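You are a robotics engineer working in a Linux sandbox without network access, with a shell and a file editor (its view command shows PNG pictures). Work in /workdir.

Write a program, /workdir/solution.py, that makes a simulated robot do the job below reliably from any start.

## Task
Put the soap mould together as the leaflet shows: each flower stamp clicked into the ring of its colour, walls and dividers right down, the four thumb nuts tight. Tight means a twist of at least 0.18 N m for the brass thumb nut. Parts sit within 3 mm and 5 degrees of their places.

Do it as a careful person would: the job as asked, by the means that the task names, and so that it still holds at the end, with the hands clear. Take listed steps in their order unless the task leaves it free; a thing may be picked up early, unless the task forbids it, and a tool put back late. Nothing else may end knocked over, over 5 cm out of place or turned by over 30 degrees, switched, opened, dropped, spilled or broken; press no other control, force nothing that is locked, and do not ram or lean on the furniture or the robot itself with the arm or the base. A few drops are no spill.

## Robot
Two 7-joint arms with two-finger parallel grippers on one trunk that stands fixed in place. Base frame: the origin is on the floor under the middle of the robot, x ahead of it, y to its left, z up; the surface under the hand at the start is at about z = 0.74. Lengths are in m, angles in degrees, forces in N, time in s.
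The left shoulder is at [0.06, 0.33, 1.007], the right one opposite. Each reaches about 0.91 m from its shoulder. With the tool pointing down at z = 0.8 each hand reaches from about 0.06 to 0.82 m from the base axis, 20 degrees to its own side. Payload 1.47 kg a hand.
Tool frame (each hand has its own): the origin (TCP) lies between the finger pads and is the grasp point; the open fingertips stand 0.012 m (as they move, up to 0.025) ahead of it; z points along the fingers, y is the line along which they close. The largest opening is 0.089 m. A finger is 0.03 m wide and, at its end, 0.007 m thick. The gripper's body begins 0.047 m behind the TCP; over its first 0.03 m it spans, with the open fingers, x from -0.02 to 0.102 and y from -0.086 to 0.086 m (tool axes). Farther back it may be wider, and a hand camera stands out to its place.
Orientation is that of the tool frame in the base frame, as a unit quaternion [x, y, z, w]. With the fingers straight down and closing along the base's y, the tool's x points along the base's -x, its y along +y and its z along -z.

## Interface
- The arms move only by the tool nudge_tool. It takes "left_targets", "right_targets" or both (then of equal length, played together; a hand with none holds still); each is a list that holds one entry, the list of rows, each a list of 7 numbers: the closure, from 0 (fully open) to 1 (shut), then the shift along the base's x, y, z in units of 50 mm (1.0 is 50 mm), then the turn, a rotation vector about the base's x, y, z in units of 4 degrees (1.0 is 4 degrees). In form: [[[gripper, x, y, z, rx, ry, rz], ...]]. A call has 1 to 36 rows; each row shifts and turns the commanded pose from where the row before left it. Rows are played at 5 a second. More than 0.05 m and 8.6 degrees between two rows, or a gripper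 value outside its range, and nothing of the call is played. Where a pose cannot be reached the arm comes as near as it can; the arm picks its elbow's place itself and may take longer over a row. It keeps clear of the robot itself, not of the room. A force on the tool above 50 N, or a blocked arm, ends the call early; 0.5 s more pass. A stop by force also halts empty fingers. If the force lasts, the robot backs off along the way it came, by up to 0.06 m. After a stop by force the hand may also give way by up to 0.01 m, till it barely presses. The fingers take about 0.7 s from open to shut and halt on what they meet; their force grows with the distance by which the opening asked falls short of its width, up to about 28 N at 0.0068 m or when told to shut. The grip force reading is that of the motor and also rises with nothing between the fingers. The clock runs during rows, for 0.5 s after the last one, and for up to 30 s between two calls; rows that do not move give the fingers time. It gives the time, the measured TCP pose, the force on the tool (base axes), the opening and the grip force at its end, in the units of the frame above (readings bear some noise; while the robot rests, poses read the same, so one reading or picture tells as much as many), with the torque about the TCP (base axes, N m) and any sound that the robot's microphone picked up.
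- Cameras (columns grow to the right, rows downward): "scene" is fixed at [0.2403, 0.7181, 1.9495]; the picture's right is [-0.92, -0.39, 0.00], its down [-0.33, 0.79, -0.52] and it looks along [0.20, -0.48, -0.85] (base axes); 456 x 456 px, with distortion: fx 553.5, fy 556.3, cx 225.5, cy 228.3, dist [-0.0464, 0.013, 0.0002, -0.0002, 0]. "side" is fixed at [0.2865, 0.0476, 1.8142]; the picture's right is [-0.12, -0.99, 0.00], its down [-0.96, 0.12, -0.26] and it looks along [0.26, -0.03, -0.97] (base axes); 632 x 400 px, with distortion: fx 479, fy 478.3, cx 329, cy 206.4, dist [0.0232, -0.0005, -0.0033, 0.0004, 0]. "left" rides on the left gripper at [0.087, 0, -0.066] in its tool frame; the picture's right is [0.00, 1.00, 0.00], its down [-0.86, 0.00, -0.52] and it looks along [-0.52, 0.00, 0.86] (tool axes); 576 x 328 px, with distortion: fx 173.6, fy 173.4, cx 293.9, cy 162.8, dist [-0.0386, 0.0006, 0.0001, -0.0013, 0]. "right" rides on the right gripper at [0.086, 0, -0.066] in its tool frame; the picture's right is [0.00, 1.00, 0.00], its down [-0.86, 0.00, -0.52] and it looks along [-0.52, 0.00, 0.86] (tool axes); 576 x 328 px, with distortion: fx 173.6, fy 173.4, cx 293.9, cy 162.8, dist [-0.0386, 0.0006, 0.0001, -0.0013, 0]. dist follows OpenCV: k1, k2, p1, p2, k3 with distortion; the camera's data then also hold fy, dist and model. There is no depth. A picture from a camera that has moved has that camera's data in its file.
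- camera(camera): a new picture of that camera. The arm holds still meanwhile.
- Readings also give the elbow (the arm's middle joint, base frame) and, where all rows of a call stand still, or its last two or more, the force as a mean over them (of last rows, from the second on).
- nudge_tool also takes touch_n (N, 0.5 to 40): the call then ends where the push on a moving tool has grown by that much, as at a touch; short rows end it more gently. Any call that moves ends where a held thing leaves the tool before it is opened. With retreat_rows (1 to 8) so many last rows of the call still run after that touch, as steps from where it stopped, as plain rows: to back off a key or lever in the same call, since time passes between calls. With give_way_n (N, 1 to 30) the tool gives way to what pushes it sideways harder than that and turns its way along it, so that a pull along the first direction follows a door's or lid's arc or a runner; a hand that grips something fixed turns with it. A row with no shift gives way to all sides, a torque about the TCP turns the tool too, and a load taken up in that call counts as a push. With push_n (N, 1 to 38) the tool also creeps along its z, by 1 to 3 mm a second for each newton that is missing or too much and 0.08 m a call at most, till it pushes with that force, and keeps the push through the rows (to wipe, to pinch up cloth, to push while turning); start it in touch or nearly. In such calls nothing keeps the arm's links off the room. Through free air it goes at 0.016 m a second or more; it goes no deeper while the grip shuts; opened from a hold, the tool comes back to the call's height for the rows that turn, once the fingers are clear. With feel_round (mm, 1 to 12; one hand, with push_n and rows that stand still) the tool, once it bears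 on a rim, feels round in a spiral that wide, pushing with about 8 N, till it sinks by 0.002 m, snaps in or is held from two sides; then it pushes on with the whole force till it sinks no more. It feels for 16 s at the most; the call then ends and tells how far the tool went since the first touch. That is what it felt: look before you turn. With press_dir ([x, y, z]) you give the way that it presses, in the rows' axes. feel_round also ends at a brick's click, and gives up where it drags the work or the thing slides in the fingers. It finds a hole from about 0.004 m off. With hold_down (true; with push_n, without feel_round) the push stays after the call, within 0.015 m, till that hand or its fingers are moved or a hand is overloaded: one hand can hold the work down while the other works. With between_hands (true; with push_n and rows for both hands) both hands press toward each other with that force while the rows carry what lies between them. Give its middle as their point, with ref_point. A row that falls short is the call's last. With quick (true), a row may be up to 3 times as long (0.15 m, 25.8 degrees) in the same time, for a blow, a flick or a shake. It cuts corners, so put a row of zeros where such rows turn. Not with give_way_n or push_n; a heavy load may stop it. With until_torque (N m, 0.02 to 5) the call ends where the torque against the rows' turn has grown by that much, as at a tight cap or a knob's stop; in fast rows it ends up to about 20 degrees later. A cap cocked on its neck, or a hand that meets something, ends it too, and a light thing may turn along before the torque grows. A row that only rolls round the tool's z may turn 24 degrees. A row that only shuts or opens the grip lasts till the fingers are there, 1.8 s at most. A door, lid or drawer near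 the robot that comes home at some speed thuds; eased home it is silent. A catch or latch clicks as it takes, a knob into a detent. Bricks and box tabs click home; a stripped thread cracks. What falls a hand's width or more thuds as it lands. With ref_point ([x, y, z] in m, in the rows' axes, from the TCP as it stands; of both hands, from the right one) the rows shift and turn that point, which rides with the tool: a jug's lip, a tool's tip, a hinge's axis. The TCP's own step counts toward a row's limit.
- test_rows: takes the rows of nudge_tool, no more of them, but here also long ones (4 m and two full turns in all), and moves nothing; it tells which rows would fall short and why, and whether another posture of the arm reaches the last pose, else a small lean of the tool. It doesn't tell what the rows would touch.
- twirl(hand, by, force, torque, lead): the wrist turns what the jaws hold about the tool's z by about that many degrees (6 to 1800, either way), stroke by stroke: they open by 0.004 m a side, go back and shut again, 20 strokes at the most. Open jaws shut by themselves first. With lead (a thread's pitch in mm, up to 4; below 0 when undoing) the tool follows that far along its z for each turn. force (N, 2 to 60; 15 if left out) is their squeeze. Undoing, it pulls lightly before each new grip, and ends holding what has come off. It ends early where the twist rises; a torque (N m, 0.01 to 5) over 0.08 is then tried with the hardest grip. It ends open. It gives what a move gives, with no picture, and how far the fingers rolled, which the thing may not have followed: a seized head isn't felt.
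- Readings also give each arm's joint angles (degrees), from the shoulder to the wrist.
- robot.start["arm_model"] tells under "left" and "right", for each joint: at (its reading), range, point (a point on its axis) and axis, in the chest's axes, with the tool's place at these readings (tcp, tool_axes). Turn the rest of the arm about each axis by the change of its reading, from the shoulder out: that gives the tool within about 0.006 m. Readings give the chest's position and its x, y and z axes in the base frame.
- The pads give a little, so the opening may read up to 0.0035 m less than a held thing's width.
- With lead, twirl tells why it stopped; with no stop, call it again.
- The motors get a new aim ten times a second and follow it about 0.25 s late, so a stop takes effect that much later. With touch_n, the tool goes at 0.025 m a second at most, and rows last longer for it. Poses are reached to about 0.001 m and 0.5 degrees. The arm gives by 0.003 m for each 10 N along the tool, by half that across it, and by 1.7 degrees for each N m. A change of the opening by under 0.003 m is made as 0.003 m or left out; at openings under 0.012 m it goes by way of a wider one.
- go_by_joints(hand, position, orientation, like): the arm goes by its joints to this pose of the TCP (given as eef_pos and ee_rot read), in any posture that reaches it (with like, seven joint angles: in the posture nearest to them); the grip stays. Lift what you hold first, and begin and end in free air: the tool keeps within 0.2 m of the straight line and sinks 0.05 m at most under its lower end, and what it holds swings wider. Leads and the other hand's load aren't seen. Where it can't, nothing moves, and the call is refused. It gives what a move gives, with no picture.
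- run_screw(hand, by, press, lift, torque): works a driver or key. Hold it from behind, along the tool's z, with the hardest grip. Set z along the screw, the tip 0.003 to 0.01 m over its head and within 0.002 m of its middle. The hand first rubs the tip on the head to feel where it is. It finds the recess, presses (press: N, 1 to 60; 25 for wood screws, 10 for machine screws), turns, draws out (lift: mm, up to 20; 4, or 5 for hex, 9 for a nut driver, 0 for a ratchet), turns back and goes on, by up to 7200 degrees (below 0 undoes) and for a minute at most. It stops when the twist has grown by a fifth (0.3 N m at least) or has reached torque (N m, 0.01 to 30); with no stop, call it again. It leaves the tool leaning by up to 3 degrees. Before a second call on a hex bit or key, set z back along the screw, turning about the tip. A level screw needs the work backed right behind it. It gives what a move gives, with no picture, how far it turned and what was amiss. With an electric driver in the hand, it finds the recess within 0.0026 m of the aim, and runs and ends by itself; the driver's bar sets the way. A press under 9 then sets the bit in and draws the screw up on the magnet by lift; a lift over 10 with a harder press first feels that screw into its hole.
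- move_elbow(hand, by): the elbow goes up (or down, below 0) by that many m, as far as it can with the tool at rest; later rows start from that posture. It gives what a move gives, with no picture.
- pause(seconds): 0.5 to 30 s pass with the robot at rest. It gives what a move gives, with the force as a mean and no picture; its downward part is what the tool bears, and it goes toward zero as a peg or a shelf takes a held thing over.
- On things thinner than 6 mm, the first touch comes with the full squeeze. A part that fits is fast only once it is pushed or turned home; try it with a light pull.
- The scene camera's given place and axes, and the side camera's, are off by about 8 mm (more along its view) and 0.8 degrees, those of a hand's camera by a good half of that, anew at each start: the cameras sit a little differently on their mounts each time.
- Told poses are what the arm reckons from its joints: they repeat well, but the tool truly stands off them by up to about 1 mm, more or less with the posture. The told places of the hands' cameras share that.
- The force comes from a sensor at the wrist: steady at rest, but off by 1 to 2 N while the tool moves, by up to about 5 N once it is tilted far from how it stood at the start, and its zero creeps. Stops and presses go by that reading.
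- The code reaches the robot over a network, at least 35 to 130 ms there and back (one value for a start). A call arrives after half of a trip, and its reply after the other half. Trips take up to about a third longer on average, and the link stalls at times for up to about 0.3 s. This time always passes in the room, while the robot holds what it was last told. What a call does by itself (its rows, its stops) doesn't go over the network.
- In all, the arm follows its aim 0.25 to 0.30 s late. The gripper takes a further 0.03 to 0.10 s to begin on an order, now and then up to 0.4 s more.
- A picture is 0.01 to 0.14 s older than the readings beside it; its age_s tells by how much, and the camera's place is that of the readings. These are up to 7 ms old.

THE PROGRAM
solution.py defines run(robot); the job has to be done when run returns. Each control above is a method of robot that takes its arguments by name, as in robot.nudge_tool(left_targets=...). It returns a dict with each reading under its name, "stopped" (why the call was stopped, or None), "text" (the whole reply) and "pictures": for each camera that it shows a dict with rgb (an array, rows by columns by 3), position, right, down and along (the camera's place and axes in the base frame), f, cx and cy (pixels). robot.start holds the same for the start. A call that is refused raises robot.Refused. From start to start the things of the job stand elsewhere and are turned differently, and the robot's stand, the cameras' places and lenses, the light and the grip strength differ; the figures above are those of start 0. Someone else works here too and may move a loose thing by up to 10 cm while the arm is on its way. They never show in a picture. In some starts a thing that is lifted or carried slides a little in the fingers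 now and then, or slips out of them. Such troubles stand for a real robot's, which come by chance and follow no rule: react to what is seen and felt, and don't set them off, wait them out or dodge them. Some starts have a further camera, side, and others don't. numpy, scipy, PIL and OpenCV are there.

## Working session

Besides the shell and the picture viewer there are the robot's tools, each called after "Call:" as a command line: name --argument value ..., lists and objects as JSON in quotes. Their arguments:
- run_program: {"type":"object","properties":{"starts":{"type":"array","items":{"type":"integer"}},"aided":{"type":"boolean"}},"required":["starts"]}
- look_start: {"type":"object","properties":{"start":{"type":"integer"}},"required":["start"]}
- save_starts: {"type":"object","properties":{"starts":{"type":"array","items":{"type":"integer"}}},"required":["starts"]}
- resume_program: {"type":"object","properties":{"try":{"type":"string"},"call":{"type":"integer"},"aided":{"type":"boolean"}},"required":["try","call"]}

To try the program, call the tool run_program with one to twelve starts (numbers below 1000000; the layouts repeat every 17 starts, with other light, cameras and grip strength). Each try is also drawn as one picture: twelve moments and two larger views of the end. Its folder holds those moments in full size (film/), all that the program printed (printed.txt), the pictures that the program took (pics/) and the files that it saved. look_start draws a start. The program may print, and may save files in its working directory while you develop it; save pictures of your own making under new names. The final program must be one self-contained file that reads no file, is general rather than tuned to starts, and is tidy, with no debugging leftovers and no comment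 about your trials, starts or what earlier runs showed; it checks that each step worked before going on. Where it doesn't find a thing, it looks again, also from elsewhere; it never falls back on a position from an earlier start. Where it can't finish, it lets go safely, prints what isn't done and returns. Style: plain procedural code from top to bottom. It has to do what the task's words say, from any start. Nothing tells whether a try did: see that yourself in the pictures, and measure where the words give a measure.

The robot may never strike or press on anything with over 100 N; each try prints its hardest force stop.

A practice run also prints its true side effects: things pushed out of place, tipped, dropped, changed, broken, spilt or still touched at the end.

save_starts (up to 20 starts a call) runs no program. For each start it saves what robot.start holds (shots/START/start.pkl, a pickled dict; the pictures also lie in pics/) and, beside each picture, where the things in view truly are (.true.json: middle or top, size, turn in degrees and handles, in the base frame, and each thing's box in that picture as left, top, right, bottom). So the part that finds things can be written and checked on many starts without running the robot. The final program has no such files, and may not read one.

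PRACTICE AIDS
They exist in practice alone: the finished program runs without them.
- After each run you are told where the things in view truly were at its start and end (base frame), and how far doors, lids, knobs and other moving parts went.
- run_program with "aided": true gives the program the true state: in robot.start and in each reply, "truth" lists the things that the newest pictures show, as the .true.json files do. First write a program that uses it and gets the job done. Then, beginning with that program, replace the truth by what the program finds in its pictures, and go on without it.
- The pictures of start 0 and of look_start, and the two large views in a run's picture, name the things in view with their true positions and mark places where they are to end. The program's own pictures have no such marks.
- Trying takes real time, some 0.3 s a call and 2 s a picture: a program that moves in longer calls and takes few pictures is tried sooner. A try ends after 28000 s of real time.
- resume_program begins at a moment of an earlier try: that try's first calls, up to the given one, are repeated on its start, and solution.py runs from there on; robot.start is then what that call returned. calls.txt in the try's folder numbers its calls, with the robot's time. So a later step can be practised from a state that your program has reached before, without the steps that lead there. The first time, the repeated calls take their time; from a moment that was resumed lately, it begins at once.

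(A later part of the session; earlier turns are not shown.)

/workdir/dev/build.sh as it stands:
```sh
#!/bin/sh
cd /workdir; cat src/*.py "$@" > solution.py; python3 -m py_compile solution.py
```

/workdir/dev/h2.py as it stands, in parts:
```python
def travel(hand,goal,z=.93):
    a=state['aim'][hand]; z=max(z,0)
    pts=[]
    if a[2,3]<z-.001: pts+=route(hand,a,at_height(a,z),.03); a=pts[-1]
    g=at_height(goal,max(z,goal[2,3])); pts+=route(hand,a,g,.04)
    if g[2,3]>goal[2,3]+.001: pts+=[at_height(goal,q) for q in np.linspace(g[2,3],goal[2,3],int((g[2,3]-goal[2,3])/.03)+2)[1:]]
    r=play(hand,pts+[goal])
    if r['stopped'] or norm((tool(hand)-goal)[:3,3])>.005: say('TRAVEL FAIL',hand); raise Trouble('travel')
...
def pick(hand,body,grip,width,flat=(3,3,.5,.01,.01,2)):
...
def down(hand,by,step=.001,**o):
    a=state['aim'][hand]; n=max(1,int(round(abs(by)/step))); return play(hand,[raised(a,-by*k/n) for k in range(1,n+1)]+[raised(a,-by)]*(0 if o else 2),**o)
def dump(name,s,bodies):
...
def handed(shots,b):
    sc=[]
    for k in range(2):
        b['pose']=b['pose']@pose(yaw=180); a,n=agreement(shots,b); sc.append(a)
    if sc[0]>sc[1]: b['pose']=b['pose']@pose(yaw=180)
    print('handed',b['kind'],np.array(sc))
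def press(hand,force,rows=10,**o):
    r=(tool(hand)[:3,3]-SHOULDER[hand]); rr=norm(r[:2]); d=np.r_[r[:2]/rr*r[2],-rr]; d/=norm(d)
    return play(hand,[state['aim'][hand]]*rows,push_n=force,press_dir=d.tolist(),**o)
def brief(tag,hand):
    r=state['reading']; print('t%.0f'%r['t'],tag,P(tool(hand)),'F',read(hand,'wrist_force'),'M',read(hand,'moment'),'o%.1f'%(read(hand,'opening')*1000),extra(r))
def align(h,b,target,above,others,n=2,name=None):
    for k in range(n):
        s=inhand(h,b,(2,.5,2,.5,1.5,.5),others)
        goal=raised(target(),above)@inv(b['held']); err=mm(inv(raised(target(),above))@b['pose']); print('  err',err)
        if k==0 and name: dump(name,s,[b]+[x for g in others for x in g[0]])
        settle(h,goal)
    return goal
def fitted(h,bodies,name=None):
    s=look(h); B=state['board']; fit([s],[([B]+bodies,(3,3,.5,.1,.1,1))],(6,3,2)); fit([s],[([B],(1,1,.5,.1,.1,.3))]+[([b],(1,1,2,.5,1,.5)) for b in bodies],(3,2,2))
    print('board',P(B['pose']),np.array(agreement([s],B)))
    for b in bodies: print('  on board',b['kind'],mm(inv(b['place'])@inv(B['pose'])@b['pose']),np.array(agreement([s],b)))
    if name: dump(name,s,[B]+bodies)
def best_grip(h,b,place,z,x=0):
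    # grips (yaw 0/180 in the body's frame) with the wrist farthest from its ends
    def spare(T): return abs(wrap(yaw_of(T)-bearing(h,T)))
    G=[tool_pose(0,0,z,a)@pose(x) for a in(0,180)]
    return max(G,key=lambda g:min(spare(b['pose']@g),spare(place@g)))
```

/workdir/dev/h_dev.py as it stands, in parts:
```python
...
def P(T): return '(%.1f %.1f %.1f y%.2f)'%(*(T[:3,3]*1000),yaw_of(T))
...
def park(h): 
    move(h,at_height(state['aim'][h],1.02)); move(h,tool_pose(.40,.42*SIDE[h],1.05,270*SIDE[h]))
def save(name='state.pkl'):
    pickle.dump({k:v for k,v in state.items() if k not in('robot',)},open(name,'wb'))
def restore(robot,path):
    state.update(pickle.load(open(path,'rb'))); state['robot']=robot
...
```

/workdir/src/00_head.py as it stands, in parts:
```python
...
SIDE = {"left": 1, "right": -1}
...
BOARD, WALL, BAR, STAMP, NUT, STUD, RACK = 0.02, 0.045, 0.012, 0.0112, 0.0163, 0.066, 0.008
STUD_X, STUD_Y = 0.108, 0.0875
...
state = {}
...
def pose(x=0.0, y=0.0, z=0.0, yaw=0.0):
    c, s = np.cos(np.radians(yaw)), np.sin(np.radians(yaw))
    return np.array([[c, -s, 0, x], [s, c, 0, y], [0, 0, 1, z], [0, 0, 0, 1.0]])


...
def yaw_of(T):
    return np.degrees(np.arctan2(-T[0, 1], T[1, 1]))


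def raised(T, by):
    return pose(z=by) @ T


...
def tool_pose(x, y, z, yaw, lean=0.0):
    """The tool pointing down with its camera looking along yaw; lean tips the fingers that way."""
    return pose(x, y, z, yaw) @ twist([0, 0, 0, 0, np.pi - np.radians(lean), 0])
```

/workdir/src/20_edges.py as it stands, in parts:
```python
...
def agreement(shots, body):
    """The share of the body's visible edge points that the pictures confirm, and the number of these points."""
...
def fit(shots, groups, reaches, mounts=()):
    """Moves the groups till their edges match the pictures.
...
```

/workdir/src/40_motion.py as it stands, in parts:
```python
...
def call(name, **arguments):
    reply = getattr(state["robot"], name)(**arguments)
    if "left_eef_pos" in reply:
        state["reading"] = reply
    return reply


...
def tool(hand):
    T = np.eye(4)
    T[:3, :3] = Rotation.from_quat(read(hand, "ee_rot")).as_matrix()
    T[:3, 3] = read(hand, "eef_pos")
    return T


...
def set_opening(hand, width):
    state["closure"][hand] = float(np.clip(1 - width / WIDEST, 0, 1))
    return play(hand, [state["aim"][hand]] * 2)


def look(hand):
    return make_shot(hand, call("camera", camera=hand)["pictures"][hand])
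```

Call:
resume_program --try "010_start11" --call 44

```text
start 11: the program ran to its end; ended at 238 s after 95 calls; force stops 0; side effects: none; picture: runs/014_start11/film.png
truly, at the start (base frame, m): soap mould board middle [0.555, -0.018, 0.783], turned 90.0 degrees; long side wall middle [0.398, 0.283, 0.762], turned -78.0 degrees; blue end wall middle [0.58, -0.202, 0.762], turned -175.0 degrees; wooden clamp bar middle [0.746, -0.373, 0.746], turned 99.0 degrees; long side wall middle [0.514, 0.288, 0.762], turned -100.0 degrees; blue end wall middle [0.666, -0.279, 0.762], turned 0.0 degrees; wooden clamp bar middle [0.6, -0.519, 0.746], turned -116.0 degrees; long divider with two notches middle [0.604, 0.238, 0.77], turned -78.0 degrees; cross divider with one notch middle [0.66, 0.25, 0.77], turned -78.0 degrees; cross divider with one notch middle [0.717, 0.262, 0.77], turned -78.0 degrees; orange flower stamp middle [0.325, -0.237, 0.747], turned 71.0 degrees; orange flower stamp middle [0.38, -0.39, 0.747], turned -98.0 degrees; purple flower stamp middle [0.367, -0.332, 0.747], turned -82.0 degrees; purple flower stamp middle [0.414, -0.208, 0.747], turned 163.0 degrees; green flower stamp middle [0.32, -0.393, 0.747], turned 120.0 degrees; green flower stamp middle [0.472, -0.278, 0.747], turned -105.0 degrees
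truly, at the end (base frame, m): soap mould board middle [0.555, -0.018, 0.783], turned 90.0 degrees; long side wall middle [0.467, -0.018, 0.782], turned -90.0 degrees; blue end wall middle [0.58, -0.202, 0.762], turned -175.0 degrees; wooden clamp bar middle [0.746, -0.373, 0.746], turned 99.0 degrees; long side wall middle [0.643, -0.018, 0.782], turned 90.0 degrees; blue end wall middle [0.666, -0.279, 0.762], turned 0.0 degrees; wooden clamp bar middle [0.6, -0.519, 0.746], turned -116.0 degrees; long divider with two notches middle [0.604, 0.238, 0.77], turned -78.0 degrees; cross divider with one notch middle [0.66, 0.25, 0.77], turned -78.0 degrees; cross divider with one notch middle [0.717, 0.262, 0.77], turned -78.0 degrees; orange flower stamp middle [0.325, -0.237, 0.747], turned 71.0 degrees; orange flower stamp middle [0.38, -0.39, 0.747], turned -98.0 degrees; purple flower stamp middle [0.367, -0.332, 0.747], turned -82.0 degrees; purple flower stamp middle [0.414, -0.208, 0.747], turned 163.0 degrees; green flower stamp middle [0.32, -0.393, 0.747], turned 120.0 degrees; green flower stamp middle [0.472, -0.278, 0.747], turned -105.0 degrees
 ] [  0.75 148.  ] others [ 0.15 -0.04 -0.18  0.01 -0.1   0.01][  0.93 544.  ]
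  err [-0.76 -3.1   0.87 -0.01  0.25  0.86]
OFFSET 0 3 0 goal (640.2 -17.3 876.6 y90.60)
t164 down (641.0 -16.8 870.9 y90.49) F [ 2.3 -0.2 -0.8] M [ 0.04 -0.03  0.  ] o18.1 stopped in row 10 (left hand): TOUCH
t166  +4 (641.9 -16.8 867.1 y90.49) F [ 4.6 -0.5 -1. ] M [-0.01 -0.14 -0.04] o18.1 
t168  +8 (641.7 -17.0 863.6 y90.33) F [ 5.  -0.1 -0.3] M [ 0.02 -0.18 -0.03] o18.1 
t170 up (639.7 -17.1 875.6 y90.32) F [ 0.  -0.4 -2. ] M [ 0.06  0.02 -0.01] o18.1 
  in hand [-0.12 -0.12 -0.21  0.01  0.05  0.28] [  0.76 148.  ] others [ 0.19  0.7  -0.   -0.05  0.04  0.11][  0.91 524.  ]
  err [-0.37  2.67 -1.3   0.03  0.11 -0.1 ]
OFFSET 0 0 0 goal (642.3 -16.8 876.9 y90.43)
t178 down (642.1 -17.6 862.8 y90.32) F [ 0.3 -0.4 -1.8] M [ 0.07  0.06 -0.01] o18.1 
t183 home (642.6 -17.3 806.8 y90.33) F [-1.4  1.3  3.8] M [0.09 0.12 0.  ] o18.1 
t185 press (642.3 -17.3 806.8 y90.33) F [-1.4  1.2 14.2] M [ 0.27  0.22 -0.05] o18.1 
board (554.4 -17.6 760.2 y90.44) [  0.89 537.  ]
  on board side wall [-0.3  -0.27 -0.18  0.22 -0.12 -0.06] [  0.98 166.  ]
handed side wall [0.88 0.79]
  pick fit [-0.33 -0.19  0.39 -0.   -0.   -0.06] [  1. 172.]
t198   at grip (397.3 283.7 787.8 y101.70) aim- [ 0.21 -0.03  0.41  0.14  0.18 -0.1 ] F [ 0.6 -0.4  0. ] M [0.05 0.09 0.  ] o42.4 g 0.0 | 
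t199   shut (397.2 283.6 787.6 y101.70) aim- [ 0.13 -0.15  0.21  0.12  0.34 -0.1 ] F [ 0.1 -0.2 -0.1] M [-0.12  0.03 -0.04] o18.1 g 27.5 | 
t201   lifted (397.6 284.1 857.6 y101.77) aim- [ 0.54  0.35  0.21  0.12  0.34 -0.03] F [ 0.3 -0.4 -2. ] M [0.06 0.06 0.01] o18.1 g 27.7 | 
  in hand [ 0.05 -0.68 -0.27  0.47 -0.07 -0.08] [  0.74 157.  ] others [ 0.06 -0.08  0.23 -0.13  0.03 -0.08][  0.93 363.  ]
  err [-0.14 -0.73  2.29  0.11  0.1  -0.01]
  in hand [-0.02  0.22  0.12 -0.26  0.04 -0.01] [  0.74 157.  ] others [-0.19 -0.27 -0.13 -0.03  0.01 -0.02][  0.91 361.  ]
  err [-0.03  0.12  0.48 -0.18  0.15  0.  ]
OFFSET 0 0 0 goal (467.5 -17.9 877.3 y90.32)
t218 down (467.0 -17.7 863.2 y90.40) F [ 0.5 -0.4 -1.8] M [0.06 0.09 0.01] o18.1 
t223 home (467.3 -18.5 808.0 y90.40) F [ 0.2 -0.6  0.3] M [-0.22  0.12 -0.04] o18.1 stopped in row 20 (left hand): TOUCH
t226 press (466.4 -18.0 807.9 y90.32) F [ 0.8  0.1 14.5] M [0.19 0.2  0.02] o18.1 
board (554.7 -17.5 760.5 y90.32) [  0.97 419.  ]
  on board side wall [-0.22 -0.71 -0.35 -0.03 -0.14  0.05] [  0.98 283.  ]
  on board side wall [-0.01 -0.33 -0.    0.2   0.1   0.03] [  1. 157.]
```

```bash
cd /workdir; cat runs/014_start11/printed.txt | grep -v "at grip\|lifted\|up (" | cut -c1-220 | head -60
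```

```text
handed side wall [0.89 0.79]
  pick fit [ 0.54  0.6   0.01 -0.    0.   -0.09] [  1. 175.]
t87   shut (514.6 287.3 786.8 y-99.98) aim- [ 0.09 -0.08 -0.21 -0.25 -0.06 -0.04] F [-0.4 -0.2  0.3] M [-0.22  0.11 -0.06] o18.1 g 27.7 | 
  in hand [ 0.92  0.08  0.32 -0.33  0.01 -0.13] [  0.74 152.  ] others [-0.24  0.02  0.2  -0.08  0.15 -0.  ][  0.95 513.  ]
  err [ 2.58  0.72  1.78 -0.46 -0.19 -0.03]
  in hand [-0.36 -0.    0.06 -0.23  0.04  0.03] [  0.73 152.  ] others [ 0.04 -0.    0.2  -0.03  0.   -0.01][  0.94 518.  ]
  err [ 0.04 -0.26 -0.31 -0.42 -0.07  0.01]
OFFSET 0 0 0 goal (643.4 -17.8 877.0 y90.32)
t108 down (643.9 -17.9 862.1 y90.32) F [ 0.2 -0.3 -1.8] M [ 0.06  0.03 -0.01] o18.1 
  in hand [ 0.   -0.06  0.04 -0.03  0.11 -0.03] [  0.73 152.  ] others [-0.13  0.23 -0.04  0.01  0.05  0.03][  0.94 518.  ]
  err [ 0.26 -1.22 -0.02 -0.05  0.07 -0.05]
OFFSET 0 1 0 goal (642.1 -17.9 876.9 y90.37)
t118 down (642.9 -17.6 862.3 y90.65) F [ 1.3  0.1 -1.3] M [ 0.08  0.02 -0.1 ] o18.1 
  in hand [ 0.09  0.06 -0.21 -0.18  0.   -0.13] [  0.73 153.  ] others [-0.05  0.04 -0.19  0.01 -0.02 -0.02][  0.93 522.  ]
  err [-0.25 -1.19 -0.82 -0.25  0.09  0.33]
OFFSET 0 2 0 goal (641.3 -18.1 876.9 y90.48)
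t127 down (640.9 -17.7 872.7 y90.81) F [ 0.7 -0.3 -0.2] M [ 0.29  0.05 -0.02] o18.1 stopped in row 8 (left hand): TOUCH
t129  +4 (641.0 -18.3 871.8 y90.89) F [ 0.7 -1.3  3.8] M [0.5  0.   0.05] o18.1 
t131  +8 (641.1 -19.1 868.6 y90.89) F [ 0.1 -1.7  4.3] M [ 0.57 -0.01  0.09] o18.1 
  in hand [ 0.59  0.05  0.47  0.03 -1.62  0.17] [  0.75 149.  ] others [ 0.04 -0.01  0.25 -0.06 -0.01 -0.03][  0.94 522.  ]
  err [-1.69  2.26  0.31  0.34 -1.36  0.53]
OFFSET 2 0 0 goal (643.3 -15.4 876.8 y90.26)
t141 down (642.9 -16.4 863.0 y89.83) F [ 1.  -2.5 -1.9] M [-0.03  0.    0.07] o18.1 
  in hand [-0.24 -0.12 -0.01  0.11 -0.03  0.16] [  0.71 148.  ] others [0.   0.06 0.   0.06 0.02 0.08][  0.94 518.  ]
  err [ 1.67  0.24 -0.13  0.13 -0.19 -1.35]
OFFSET 0 0 1 goal (643.1 -17.0 876.7 y91.18)
t150 down (643.2 -16.7 870.7 y91.13) F [ 0.7 -0.7 -1.8] M [ 0.09  0.02 -0.05] o18.1 stopped in row 10 (left hand): TOUCH
t153  +4 (643.3 -17.2 867.0 y90.89) F [-1.1  1.4 -2. ] M [ 0.15  0.04 -0.28] o18.1 
t155  +8 (643.4 -17.1 863.4 y91.13) F [-0.8  2.2 -0.6] M [ 0.09  0.05 -0.48] o18.1 
  in hand [ 0.31  0.1  -0.1   0.01  0.02 -0.4 ] [  0.75 148.  ] others [ 0.15 -0.04 -0.18  0.01 -0.1   0.01][  0.93 544.  ]
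  err [-0.76 -3.1   0.87 -0.01  0.25  0.86]
OFFSET 0 3 0 goal (640.2 -17.3 876.6 y90.60)
t164 down (641.0 -16.8 870.9 y90.49) F [ 2.3 -0.2 -0.8] M [ 0.04 -0.03  0.  ] o18.1 stopped in row 10 (left hand): TOUCH
t166  +4 (641.9 -16.8 867.1 y90.49) F [ 4.6 -0.5 -1. ] M [-0.01 -0.14 -0.04] o18.1 
t168  +8 (641.7 -17.0 863.6 y90.33) F [ 5.  -0.1 -0.3] M [ 0.02 -0.18 -0.03] o18.1 
  in hand [-0.12 -0.12 -0.21  0.01  0.05  0.28] [  0.76 148.  ] others [ 0.19  0.7  -0.   -0.05  0.04  0.11][  0.91 524.  ]
  err [-0.37  2.67 -1.3   0.03  0.11 -0.1 ]
OFFSET 0 0 0 goal (642.3 -16.8 876.9 y90.43)
t178 down (642.1 -17.6 862.8 y90.32) F [ 0.3 -0.4 -1.8] M [ 0.07  0.06 -0.01] o18.1 
t183 home (642.6 -17.3 806.8 y90.33) F [-1.4  1.3  3.8] M [0.09 0.12 0.  ] o18.1 
t185 press (642.3 -17.3 806.8 y90.33) F [-1.4  1.2 14.2] M [ 0.27  0.22 -0.05] o18.1 
board (554.4 -17.6 760.2 y90.44) [  0.89 537.  ]
  on board side wall [-0.3  -0.27 -0.18  0.22 -0.12 -0.06] [  0.98 166.  ]
handed side wall [0.88 0.79]
  pick fit [-0.33 -0.19  0.39 -0.   -0.   -0.06] [  1. 172.]
t199   shut (397.2 283.6 787.6 y101.70) aim- [ 0.13 -0.15  0.21  0.12  0.34 -0.1 ] F [ 0.1 -0.2 -0.1] M [-0.12  0.03 -0.04] o18.1 g 27.5 | 
  in hand [ 0.05 -0.68 -0.27  0.47 -0.07 -0.08] [  0.74 157.  ] others [ 0.06 -0.08  0.23 -0.13  0.03 -0.08][  0.93 363.  ]
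  err [-0.14 -0.73  2.29  0.11  0.1  -0.01]
  in hand [-0.02  0.22  0.12 -0.26  0.04 -0.01] [  0.74 157.  ] others [-0.19 -0.27 -0.13 -0.03  0.01 -0.02][  0.91 361.  ]
  err [-0.03  0.12  0.48 -0.18  0.15  0.  ]
OFFSET 0 0 0 goal (467.5 -17.9 877.3 y90.32)
t218 down (467.0 -17.7 863.2 y90.40) F [ 0.5 -0.4 -1.8] M [0.06 0.09 0.01] o18.1 
t223 home (467.3 -18.5 808.0 y90.40) F [ 0.2 -0.6  0.3] M [-0.22  0.12 -0.04] o18.1 stopped in row 20 (left hand): TOUCH
t226 press (466.4 -18.0 807.9 y90.32) F [ 0.8  0.1 14.5] M [0.19 0.2  0.02] o18.1 
board (554.7 -17.5 760.5 y90.32) [  0.97 419.  ]
  on board side wall [-0.22 -0.71 -0.35 -0.03 -0.14  0.05] [  0.98 283.  ]
  on board side wall [-0.01 -0.33 -0.    0.2   0.1   0.03] [  1. 157.]
```

```bash
cd /workdir && tail -1 runs/014_start11/calls.txt; cat > dev/t4.py <<'E'
def run(robot):
    restore(robot,'/workdir/runs/014_start11/state.pkl'); state['aim']={h:tool(h) for h in SIDE}
    board=state['board']; K=lambda k:[b for b in state['bodies'] if b['kind']==k]; placed=K('side wall')
    jobs=[('right',b,pose(yaw=180*i)@pose(.087,0,0,90),WALL,.012,WALL+.002) for i,b in enumerate(K('end wall'))]
    jobs+=[('left',b,pose(),WALL,.003,WALL+.005) for b in K('long divider')]
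    jobs+=[('left',b,pose(.0275*(2*i-1),0,0,90),WALL,.003,WALL+.010) for i,b in enumerate(sorted(K('cross divider'),key=lambda b:b['pose'][0,3]))]
    jobs+=[('right',b,pose(yaw=180*i)@pose(STUD_X,0,WALL,90),STUD-WALL,.044,.026) for i,b in enumerate(K('bar'))]
    last=None; seen=set()
    for i,(h,b,place,depth,width,z) in enumerate(jobs):
        print('=====',b['kind'])
        if last and last!=h: park(last)
        last=h; b['place']=place
        if 'div' not in b['kind']:
            set_opening(h,.089); travel(h,raised(b['pose']@best_grip(h,b,b['pose'],z),.09),.96); s=look(h)
            if b['kind']=='bar':
                o=[]
                for a in(0,180):
                    c=dict(b,pose=b['pose']@pose(yaw=a)@pose(0,-.002)); state['bodies'][state['bodies'].index(b) if False else [id(q) for q in state['bodies']].index(id(b))]=b; keep=b['pose']; b['pose']=c['pose']; fit([s],[([b],(5,5,.5,.01,.01,3))],(6,4,2,2)); o.append((agreement([s],b)[0],b['pose'])); b['pose']=keep
                print('bar',o[0][0],o[1][0]); b['pose']=max(o,key=lambda q:q[0])[1]
            else: fit([s],[([b],(5,5,.5,.01,.01,3))],(6,4,2,2)); handed([s],b)
        g=best_grip(h,b,board['pose']@b['place'],z)
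        if b['kind']=='bar': g=pose(0,.005)@g
        pick(h,b,g,width)
        tgt=lambda: board['pose']@b['place']
        travel(h,raised(tgt(),depth+.006)@inv(b['held']),.96)
        first=b['kind'] not in seen; seen.add(b['kind'])
        offs=[(0,0,0),(0,1.5,0),(1.5,0,0),(0,0,0)] if first else [(0,0,0)]
        for j,(dx,dy,da) in enumerate(offs):
            goal=align(h,b,lambda: tgt()@pose(dx/1000,dy/1000,0,da),depth+.004,[([board]+placed,(2,2,.5,.1,.1,.7))],2 if j==0 else 1,'held%d'%i if j==0 else None)
            print('OFFSET',dx,dy,da,'goal',P(goal)); a0=state['aim'][h]
            r=down(h,.012,touch_n=3); brief('down',h)
            if r['stopped']: down(h,.004); brief(' +4',h)
            if j<len(offs)-1: down(h,state['aim'][h][2,3]-a0[2,3],.003)
        stop=.016 if b['kind']=='cross divider' else -.003
        r=down(h,tool(h)[2,3]-(goal[2,3]-depth-.004)-stop,.003,touch_n=8); brief('home (%.1f)'%((goal[2,3]-depth-.004)*1000),h)
        if stop<0: press(h,15); brief('press',h)
        set_opening(h,width+.012); down(h,-.06,.015); state['aim'][h]=tool(h); b['pose']=tgt(); placed.append(b); fitted(h,placed[-1:],'placed%d'%i)
    park(h); save()
E
dev/build.sh dev/h_dev.py dev/h2.py dev/t4.py
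```

```text
139 237.5 s nudge_tool
```

Call:
resume_program --try "014_start11" --call 139

```text
start 11: the program ran to its end; ended at 670 s after 266 calls; force stops 0; side effects: none; picture: runs/015_start11/film.png
truly, at the start (base frame, m): soap mould board middle [0.555, -0.018, 0.783], turned 90.0 degrees; long side wall middle [0.398, 0.283, 0.762], turned -78.0 degrees; blue end wall middle [0.58, -0.202, 0.762], turned -175.0 degrees; wooden clamp bar middle [0.746, -0.373, 0.746], turned 99.0 degrees; long side wall middle [0.514, 0.288, 0.762], turned -100.0 degrees; blue end wall middle [0.666, -0.279, 0.762], turned 0.0 degrees; wooden clamp bar middle [0.6, -0.519, 0.746], turned -116.0 degrees; long divider with two notches middle [0.604, 0.238, 0.77], turned -78.0 degrees; cross divider with one notch middle [0.66, 0.25, 0.77], turned -78.0 degrees; cross divider with one notch middle [0.717, 0.262, 0.77], turned -78.0 degrees; orange flower stamp middle [0.325, -0.237, 0.747], turned 71.0 degrees; orange flower stamp middle [0.38, -0.39, 0.747], turned -98.0 degrees; purple flower stamp middle [0.367, -0.332, 0.747], turned -82.0 degrees; purple flower stamp middle [0.414, -0.208, 0.747], turned 163.0 degrees; green flower stamp middle [0.32, -0.393, 0.747], turned 120.0 degrees; green flower stamp middle [0.472, -0.278, 0.747], turned -105.0 degrees
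truly, at the end (base frame, m): soap mould board middle [0.555, -0.018, 0.783], turned 90.0 degrees; long side wall middle [0.467, -0.018, 0.782], turned -90.0 degrees; blue end wall middle [0.556, -0.105, 0.782], turned 0.0 degrees; wooden clamp bar middle [0.554, 0.086, 0.811], turned 90.0 degrees; long side wall middle [0.643, -0.017, 0.782], turned 90.0 degrees; blue end wall middle [0.555, 0.07, 0.782], turned -179.0 degrees; wooden clamp bar middle [0.555, -0.1, 0.827], turned 91.0 degrees; long divider with two notches middle [0.556, -0.017, 0.782], turned -90.0 degrees; cross divider with one notch middle [0.556, -0.045, 0.783], turned 1.0 degrees; cross divider with one notch middle [0.555, 0.01, 0.783], turned 0.0 degrees; orange flower stamp middle [0.325, -0.237, 0.747], turned 71.0 degrees; orange flower stamp middle [0.38, -0.39, 0.747], turned -98.0 degrees; purple flower stamp middle [0.367, -0.332, 0.747], turned -82.0 degrees; purple flower stamp middle [0.414, -0.208, 0.747], turned 163.0 degrees; green flower stamp middle [0.32, -0.393, 0.747], turned 120.0 degrees; green flower stamp middle [0.472, -0.278, 0.747], turned -105.0 degrees
rr [-1.88  1.47 -0.13 -0.33 -0.14 -0.14]
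OFFSET 1.5 0 0 goal (553.0 86.7 856.1 y-179.63)
t593 down (553.7 86.3 849.8 y-179.78) F [ 0.3 -0.1 -1.1] M [-0.04 -0.09  0.03] o44.0 stopped in row 9 (right hand): TOUCH
t595  +4 (553.7 86.2 847.1 y-179.78) F [ 2.4 -0.5  0. ] M [-0.01 -0.03  0.05] o44.0 
  in hand [ 0.16  0.04 -0.14 -0.16  0.07 -0.02] [  1. 111.] others [ 0.21  0.07 -0.04  0.01 -0.08  0.04][  0.59 134.  ]
  err [ 2.04  0.4  -0.41  0.17 -0.06 -0.2 ]
OFFSET 0 0 0 goal (554.5 86.9 856.4 y-179.57)
t604 down (554.3 86.9 849.6 y-179.77) F [-0.2  0.2 -0.7] M [-0.02 -0.06  0.01] o44.0 stopped in row 9 (right hand): TOUCH
t606  +4 (554.5 86.6 845.6 y-179.77) F [-0.1  0.2 -0.9] M [-0.05 -0.05  0.02] o44.0 
t608 home (831.4) (554.9 86.1 831.8 y-179.66) F [-0.4 -0.3  0.2] M [0.01 0.03 0.05] o44.0 stopped in row 6 (right hand): TOUCH
t610 press (554.7 86.0 831.4 y-179.66) F [ 1.  -1.1 13.7] M [0.05 0.07 0.21] o44.0 
board (554.9 -17.6 760.3 y90.45) [  0.86 167.  ]
  on board bar [-0.01 -0.56  0.1   0.1  -0.11 -0.12] [  0.96 167.  ]
===== bar
bar 0.6214689265536724 0.23595505617977527
  pick fit [ 0.01  0.23  0.24 -0.   -0.   -0.02] [  0.6 177. ]
t627   at grip (601.3 -518.2 765.5 y153.65) aim- [-0.33  0.87 -0.86  0.03  0.11  0.16] F [-0.1  0.2 -0.3] M [-0.03 -0.05  0.01] o68.0 g 0.0 | 
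t629   shut (601.3 -518.2 765.8 y153.65) aim- [-0.33  0.87 -0.56 -0.   -0.    0.16] F [-0.2  0.2 -0.3] M [-0.02 -0.06  0.01] o44.0 g 27.8 | 
t631   lifted (601.6 -518.2 836.1 y153.65) aim- [-0.6   1.   -0.26 -0.   -0.    0.16] F [-0.1  0.1 -0.9] M [-0.01 -0.04  0.01] o44.0 g 27.8 | 
  in hand [-0.49 -1.02 -0.56  0.4  -0.21  0.02] [  0.6 148. ] others [ 0.13 -0.02  0.45  0.04 -0.49 -0.03][  0.92 103.  ]
  err [ 0.86  0.29  0.73 -0.07 -0.29 -0.1 ]
  in hand [ 0.21  0.42  0.24 -0.2  -0.04  0.01] [  0.58 148.  ] others [ 0.33  0.23 -0.25  0.06 -0.25  0.04][  0.9 105. ]
  err [-0.53 -0.27  1.39 -0.62  0.08 -0.12]
OFFSET 0 0 0 goal (555.8 -120.9 855.4 y0.58)
t651 down (555.8 -120.5 852.2 y0.92) F [-0.6 -0.1  0.1] M [-0.05 -0.14 -0.01] o44.0 stopped in row 5 (right hand): TOUCH
t653  +4 (556.2 -120.2 851.8 y0.92) F [-0.3 -1.   5.5] M [-0.07 -0.16 -0.01] o44.0 
t654 home (830.4) (556.2 -120.1 852.0 y0.92) F [-0.8 -0.3  1.3] M [-0.03 -0.2  -0.01] o44.0 stopped in row 3 (right hand): TOUCH
t656 press (555.7 -120.2 851.8 y0.92) F [ 1.2 -0.3 14.3] M [-0.15  0.03  0.03] o44.0 
board (554.4 -17.4 761.1 y90.47) [  0.84 250.  ]
  on board bar [ 2.48  0.96 -3.89 -0.02  0.63 -0.25] [  0.44 159.  ]
```

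```bash
cd /workdir; cat runs/015_start11/printed.txt | grep -v "at grip\|lifted\|up (\|^board\|pick fit\|shut" | sed 's/others.*//; s/stopped in row.*TOUCH/TOUCH/; s/  */ /g' | cut -c1-200 | head -110
```

```text
===== end wall
handed end wall [0.94 1. ]
 in hand [ 0.59 0.08 0.65 0.04 0.3 -0.09] [ 0.92 112. ] 
 err [ 1.31 0.92 2.86 0.42 0.29 -0.1 ]
 in hand [ 0.2 0.12 -0.02 0.04 -0.22 0.03] [ 0.9 112. ] 
 err [-0.05 0.05 -0.14 0.07 0.1 0.41]
OFFSET 0 0 0 goal (554.4 69.3 855.1 y0.39)
t272 down (554.6 69.5 843.1 y0.34) F [-0.1 0.1 -0.9] M [-0.02 -0.03 0.01] o12.0 
 in hand [-0.39 -0.1 0.21 0.16 0.04 -0.05] [ 0.92 112. ] 
 err [-0.28 -1.13 -0.07 0.31 0.12 -0.1 ]
OFFSET 0 1.5 0 goal (554.2 67.8 855.1 y0.44)
t281 down (554.3 68.1 843.2 y0.57) F [-0.4 0.5 -0.7] M [-0.05 -0.09 -0.01] o12.0 
 in hand [-0.05 0.21 -0.1 -0.07 0.05 0.01] [ 0.92 112. ] 
 err [-1.06 1.09 -0.39 -0.05 0.14 0.13]
OFFSET 1.5 0 0 goal (552.8 69.1 855.3 y0.44)
t291 down (552.9 68.5 846.8 y0.12) F [ 0.6 0. -1.1] M [-0.04 -0.1 0.02] o12.0 TOUCH
t292 +4 (552.8 68.6 843.4 y0.12) F [ 2.7 0.6 -0.1] M [-0.05 -0.07 0.01] o12.0 
 in hand [-0.14 -0.12 0.02 0.1 0. -0.03] [ 0.92 112. ] 
 err [ 2.15 0.05 0.21 0.01 -0.02 -0.36]
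OFFSET 0 0 0 goal (553.8 69.3 855.2 y0.47)
t302 down (554.0 68.7 842.9 y0.57) F [-0.1 0.1 -0.9] M [ 0. -0.03 0. ] o12.0 
t306 home (806.2) (554.4 68.9 806.2 y0.57) F [-0.5 -0.2 3.7] M [-0.05 -0.24 0.02] o12.0 
t308 press (554.5 69.0 806.2 y0.46) F [-0.6 -2.2 15.1] M [-0.2 0.2 0.04] o12.0 
 on board end wall [-0.73 -0.44 0. -0.03 0.57 0.13] [ 0.94 124. ]
===== end wall
handed end wall [1. 0.93]
 in hand [-0.53 1. 1.33 -0.81 -0.88 -0.33] [ 0.89 110. ] 
 err [ 0.3 -0.48 2.1 -0.91 -0.94 -0.82]
 in hand [-0.26 -0.1 -0.12 0.06 0.77 -0.05] [ 0.89 110. ] 
 err [-0.3 -0.23 -0.6 0.11 0.99 0.06]
OFFSET 0 0 0 goal (556.7 -104.3 854.5 y0.51)
t350 down (557.0 -103.9 842.1 y0.45) F [-0.4 -0.2 -0.9] M [-0.02 -0.08 -0.01] o12.0 
t353 home (805.5) (557.1 -103.8 806.3 y0.46) F [-0.9 -0.3 0.5] M [-0.04 -0.16 -0.04] o12.0 TOUCH
t356 press (557.0 -103.8 806.2 y0.46) F [ 0.2 -0.5 14.7] M [-0.08 -0.11 -0.08] o12.0 
 on board end wall [ 0.89 0.86 -0.37 -0.13 -0.19 -0.07] [ 0.95 97. ]
===== long divider
 in hand [-0.5 0.65 2.26 -0.61 1.01 -0.48] [ 0.83 117. ] 
 err [ 0.13 0.57 4.21 -0.93 0.52 -0.41]
 in hand [ 0.05 -0.05 -0.06 -0.04 0.07 0.08] [ 0.84 117. ] 
 err [-0.18 0.37 -0.66 0.18 0.09 0.31]
OFFSET 0 0 0 goal (555.3 -17.8 857.8 y90.51)
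t398 down (555.6 -17.4 845.0 y90.49) F [ 0.2 -0.4 -0.2] M [0.06 0.03 0. ] o2.8 
 in hand [-0.24 -0.29 -0.18 0.12 0.06 0.05] [ 0.83 117. ] 
 err [-0.02 -1.5 0.07 -0.05 0.32 0.03]
OFFSET 0 1.5 0 goal (553.6 -17.7 857.8 y90.46)
t407 down (553.6 -17.4 845.8 y90.49) F [ 0.4 -0.4 -0.1] M [ 0.06 0.03 -0.01] o2.8 
 in hand [-0.18 0.28 0.53 -0.15 -0.11 -0.02] [ 0.83 120. ] 
 err [-0.56 1.87 0.35 -0.1 -0.23 0.02]
OFFSET 1.5 0 0 goal (555.4 -16.1 857.6 y90.46)
t417 down (555.3 -16.7 846.5 y90.49) F [-0.1 -1.6 -0.1] M [0.01 0.01 0.03] o2.8 TOUCH
t419 +4 (555.3 -16.5 843.3 y90.49) F [ 0.2 -3. 0.7] M [-0.02 0.02 0. ] o2.8 
 in hand [ 0.06 -0.05 -0.7 0.03 -0.06 -0. ] [ 0.84 122. ] 
 err [ 2.43 -0.39 -0.63 -0.04 -0.22 0.03]
OFFSET 0 0 0 goal (555.3 -17.6 857.8 y90.46)
t429 down (555.6 -16.9 845.4 y90.65) F [ 0.2 -0.3 -0.5] M [0.06 0.04 0. ] o2.8 
t432 home (808.8) (556.1 -18.1 810.7 y90.49) F [-0.1 -0.6 6.1] M [-0.19 0.1 -0.04] o3.2 
t435 press (556.0 -18.2 810.6 y90.65) F [-1.1 1.3 16.1] M [ 0.15 0.12 -0.05] o2.8 
 on board long divider [-0.48 -0.78 -0.75 0.34 0.11 0.11] [ 0.85 39. ]
===== cross divider
 in hand [ 0.62 0.09 -1.33 -0.05 -0.94 0.12] [ 0.94 107. ] 
 err [ 0.95 -1.29 0.74 0.32 -1.09 0.11]
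 in hand [ 0.6 0.15 -0.27 -0.07 -0.38 -0.02] [ 0.97 108. ] 
 err [ 0.62 0.22 -0.34 -0.15 0.01 -0.38]
OFFSET 0 0 0 goal (553.9 -44.8 865.3 y-179.51)
t466 down (553.9 -45.1 852.7 y-179.55) F [ 0. -0.3 0. ] M [0.04 0.06 0. ] o2.8 
 in hand [-0.07 -0.2 -0.48 0.36 -0.11 0. ] [ 0.95 110. ] 
 err [-0.28 -1.14 -0.61 0.33 0.13 0.1 ]
OFFSET 0 1.5 0 goal (553.9 -46.8 865.6 y-179.53)
t476 down (554.1 -46.7 853.8 y-179.54) F [ 0. -0.5 -0.2] M [0.09 0.02 0. ] o2.8 
 in hand [-0.05 0.19 0.03 -0.06 -0.26 0.12] [ 0.93 108. ] 
 err [-1.1 0.96 -1.01 -0.31 -0.35 0.08]
OFFSET 1.5 0 0 goal (552.1 -45.4 865.7 y-179.61)
t486 down (551.7 -45.4 853.2 y-179.89) F [ 0.3 -0.7 -0.2] M [0.09 0.05 0.02] o2.8 
 in hand [-0.17 0.19 -0.11 -0.11 0.07 -0.04] [ 0.94 108. ] 
 err [ 1.65 0.13 -0.11 0.05 -0.19 -0.4 ]
OFFSET 0 0 0 goal (553.4 -45.0 865.6 y-179.60)
t496 down (553.4 -44.9 854.0 y-179.54) F [ 0. -0.4 0. ] M [0.07 0. 0.01] o2.8 
t498 home (816.6) (553.3 -44.7 832.3 y-179.54) F [ 0.2 -0.7 -0.1] M [0.08 0.02 0. ] o2.8 
 on board cross divider [-0.11 -0.39 0.9 0.13 -1.25 -0.06] [ 0.97 69. ]
===== cross divider
 in hand [ 0.29 0.56 -0.34 -0.44 -0.64 -0.38] [ 0.95 107. ] 
 err [ 0.56 0.2 1.93 -0.63 -0.53 -0.75]
 in hand [ 0.14 -0.15 -0.16 0.12 0.04 -0.04] [ 0.96 108. ] 
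 err [ 0.43 0.25 -0.03 0.26 0.05 -0.23]
OFFSET 0 0 0 goal (554.2 9.9 864.8 y-179.54)
t529 down (554.7 10.3 852.0 y-179.77) F [ 0.4 -0.5 0. ] M [0.07 0.05 0. ] o2.8 
t531 home (815.8) (554.7 10.1 832.0 y-179.66) F [-0.1 -0.4 -0.2] M [0.08 0.06 0. ] o2.8 
 on board cross divider [-0.74 0.04 2.15 0.07 -0.79 -0.13] [ 0.98 50. ]
===== bar
bar 0.4124293785310734 1.0
 in hand [-0.08 0.9 0.44 -0.36 -0.14 0.06] [ 1. 111.] 
 err [-0.74 3.5 3.86 -0.97 -0.05 0.05]
 in hand [ 0.1 -0.06 -0.14 -0.18 -0.1 0.1 ] [ 1. 111.] 
 err [-0.47 0.36 -0.47 0. -0.34 0. ]
OFFSET 0 0 0 goal (554.6 86.6 856.2 y-179.78)
t572 down (554.6 86.6 848.4 y-179.77) F [-0.5 0. -1.2] M [-0.06 -0.06 0. ] o44.0 TOUCH
t573 +4 (554.6 86.6 844.3 y-179.77) F [-0.2 0. -0.7] M [-0.02 -0.06 -0.01] o44.0 
 in hand [ 0.09 0.36 -0.02 -0.14 0.08 -0.13] [ 1. 111.] 
 err [ 0.09 -1.59 -0.39 -0.1 -0.13 -0.1 ]
OFFSET 0 1.5 0 goal (554.5 85.4 856.2 y-179.68)
t583 down (554.5 85.1 843.9 y-179.77) F [-0.6 0.3 -0.9] M [-0.05 -0.11 0.02] o44.0 
 in hand [-0.36 -0.31 -0.05 -0.15 0.06 -0.07] [ 1. 112.] 
 err [-1.88 1.47 -0.13 -0.33 -0.14 -0.14]
OFFSET 1.5 0 0 goal (553.0 86.7 856.1 y-179.63)
t593 down (553.7 86.3 849.8 y-179.78) F [ 0.3 -0.1 -1.1] M [-0.04 -0.09 0.03] o44.0 TOUCH
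t595 +4 (553.7 86.2 847.1 y-179.78) F [ 2.4 -0.5 0. ] M [-0.01 -0.03 0.05] o44.0 
 in hand [ 0.16 0.04 -0.14 -0.16 0.07 -0.02] [ 1. 111.] 
 err [ 2.04 0.4 -0.41 0.17 -0.06 -0.2 ]
OFFSET 0 0 0 goal (554.5 86.9 856.4 y-179.57)
t604 down (554.3 86.9 849.6 y-179.77) F [-0.2 0.2 -0.7] M [-0.02 -0.06 0.01] o44.0 TOUCH
```

```bash
cd /workdir && tail -1 runs/015_start11/calls.txt; python3 - <<'E'
import cv2,numpy as np
d='runs/015_start11/'
ims=[cv2.resize(cv2.imread(d+n+'.png')[:, 200:1500],None,fx=.7,fy=.7,interpolation=cv2.INTER_AREA) for n in('held0','held3','held5','held6')]
cv2.imwrite('dev/v.png',np.vstack([np.hstack(ims[:2]),np.hstack(ims[2:])]))
E
cat > dev/t5.py <<'E'
def run(robot):
    restore(robot,'/workdir/runs/015_start11/state.pkl'); state['aim']={h:tool(h) for h in SIDE}
    board=state['board']; K=lambda k:[b for b in state['bodies'] if b['kind']==k]; placed=[b for b in state['bodies'] if 'place' in b][:]
    placed=[b for b in placed if b is not K('bar')[1]]; K('bar')[1]['pose']=raised(K('bar')[1]['pose'],.016)
    h='right'
    for i,b in enumerate([K('nut')[1],K('nut')[2]]):
        b['place']=pose(STUD_X,STUD_Y*(1-2*i),STUD)
        pick(h,b,tool_pose(0,0,.029,180),.025,(3,3,.5,.01,.01,.01))
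        tgt=lambda: pose(*(board['pose']@b['place'])[:3,3],yaw_of(b['pose']))
        travel(h,raised(tgt(),.008)@inv(b['held']),.96)
        goal=align(h,b,tgt,.005,[([board]+placed,(2,2,.5,.1,.1,.7))],2,'nut%d'%i); print('goal',P(goal))
        r=down(h,.016,touch_n=2); brief('down',h)
        if i==0: down(h,.002); brief(' +2',h)
        for k in range(5):
            r=call('twirl',hand=h,by=360 if k==0 and i==0 else 1800,force=15,torque=.25,lead=1.25); brief('twirl',h); print({k:v for k,v in r.items() if not k.startswith(('left_','right_','chest','text','pictures'))})
            state['aim'][h]=tool(h); s=look(h); dump('tw%d_%d'%(i,k),s,[])
            if r['stopped']: break
        state['closure'][h]=.4; down(h,-.05,.01); state['aim'][h]=tool(h)
        b['pose']=board['pose']@raised(b['place'],-.009); fitted(h,[b],'nutdone%d'%i)
    park(h)
E
dev/build.sh dev/h_dev.py dev/h2.py dev/t5.py
```

```text
405 669.6 s nudge_tool
```

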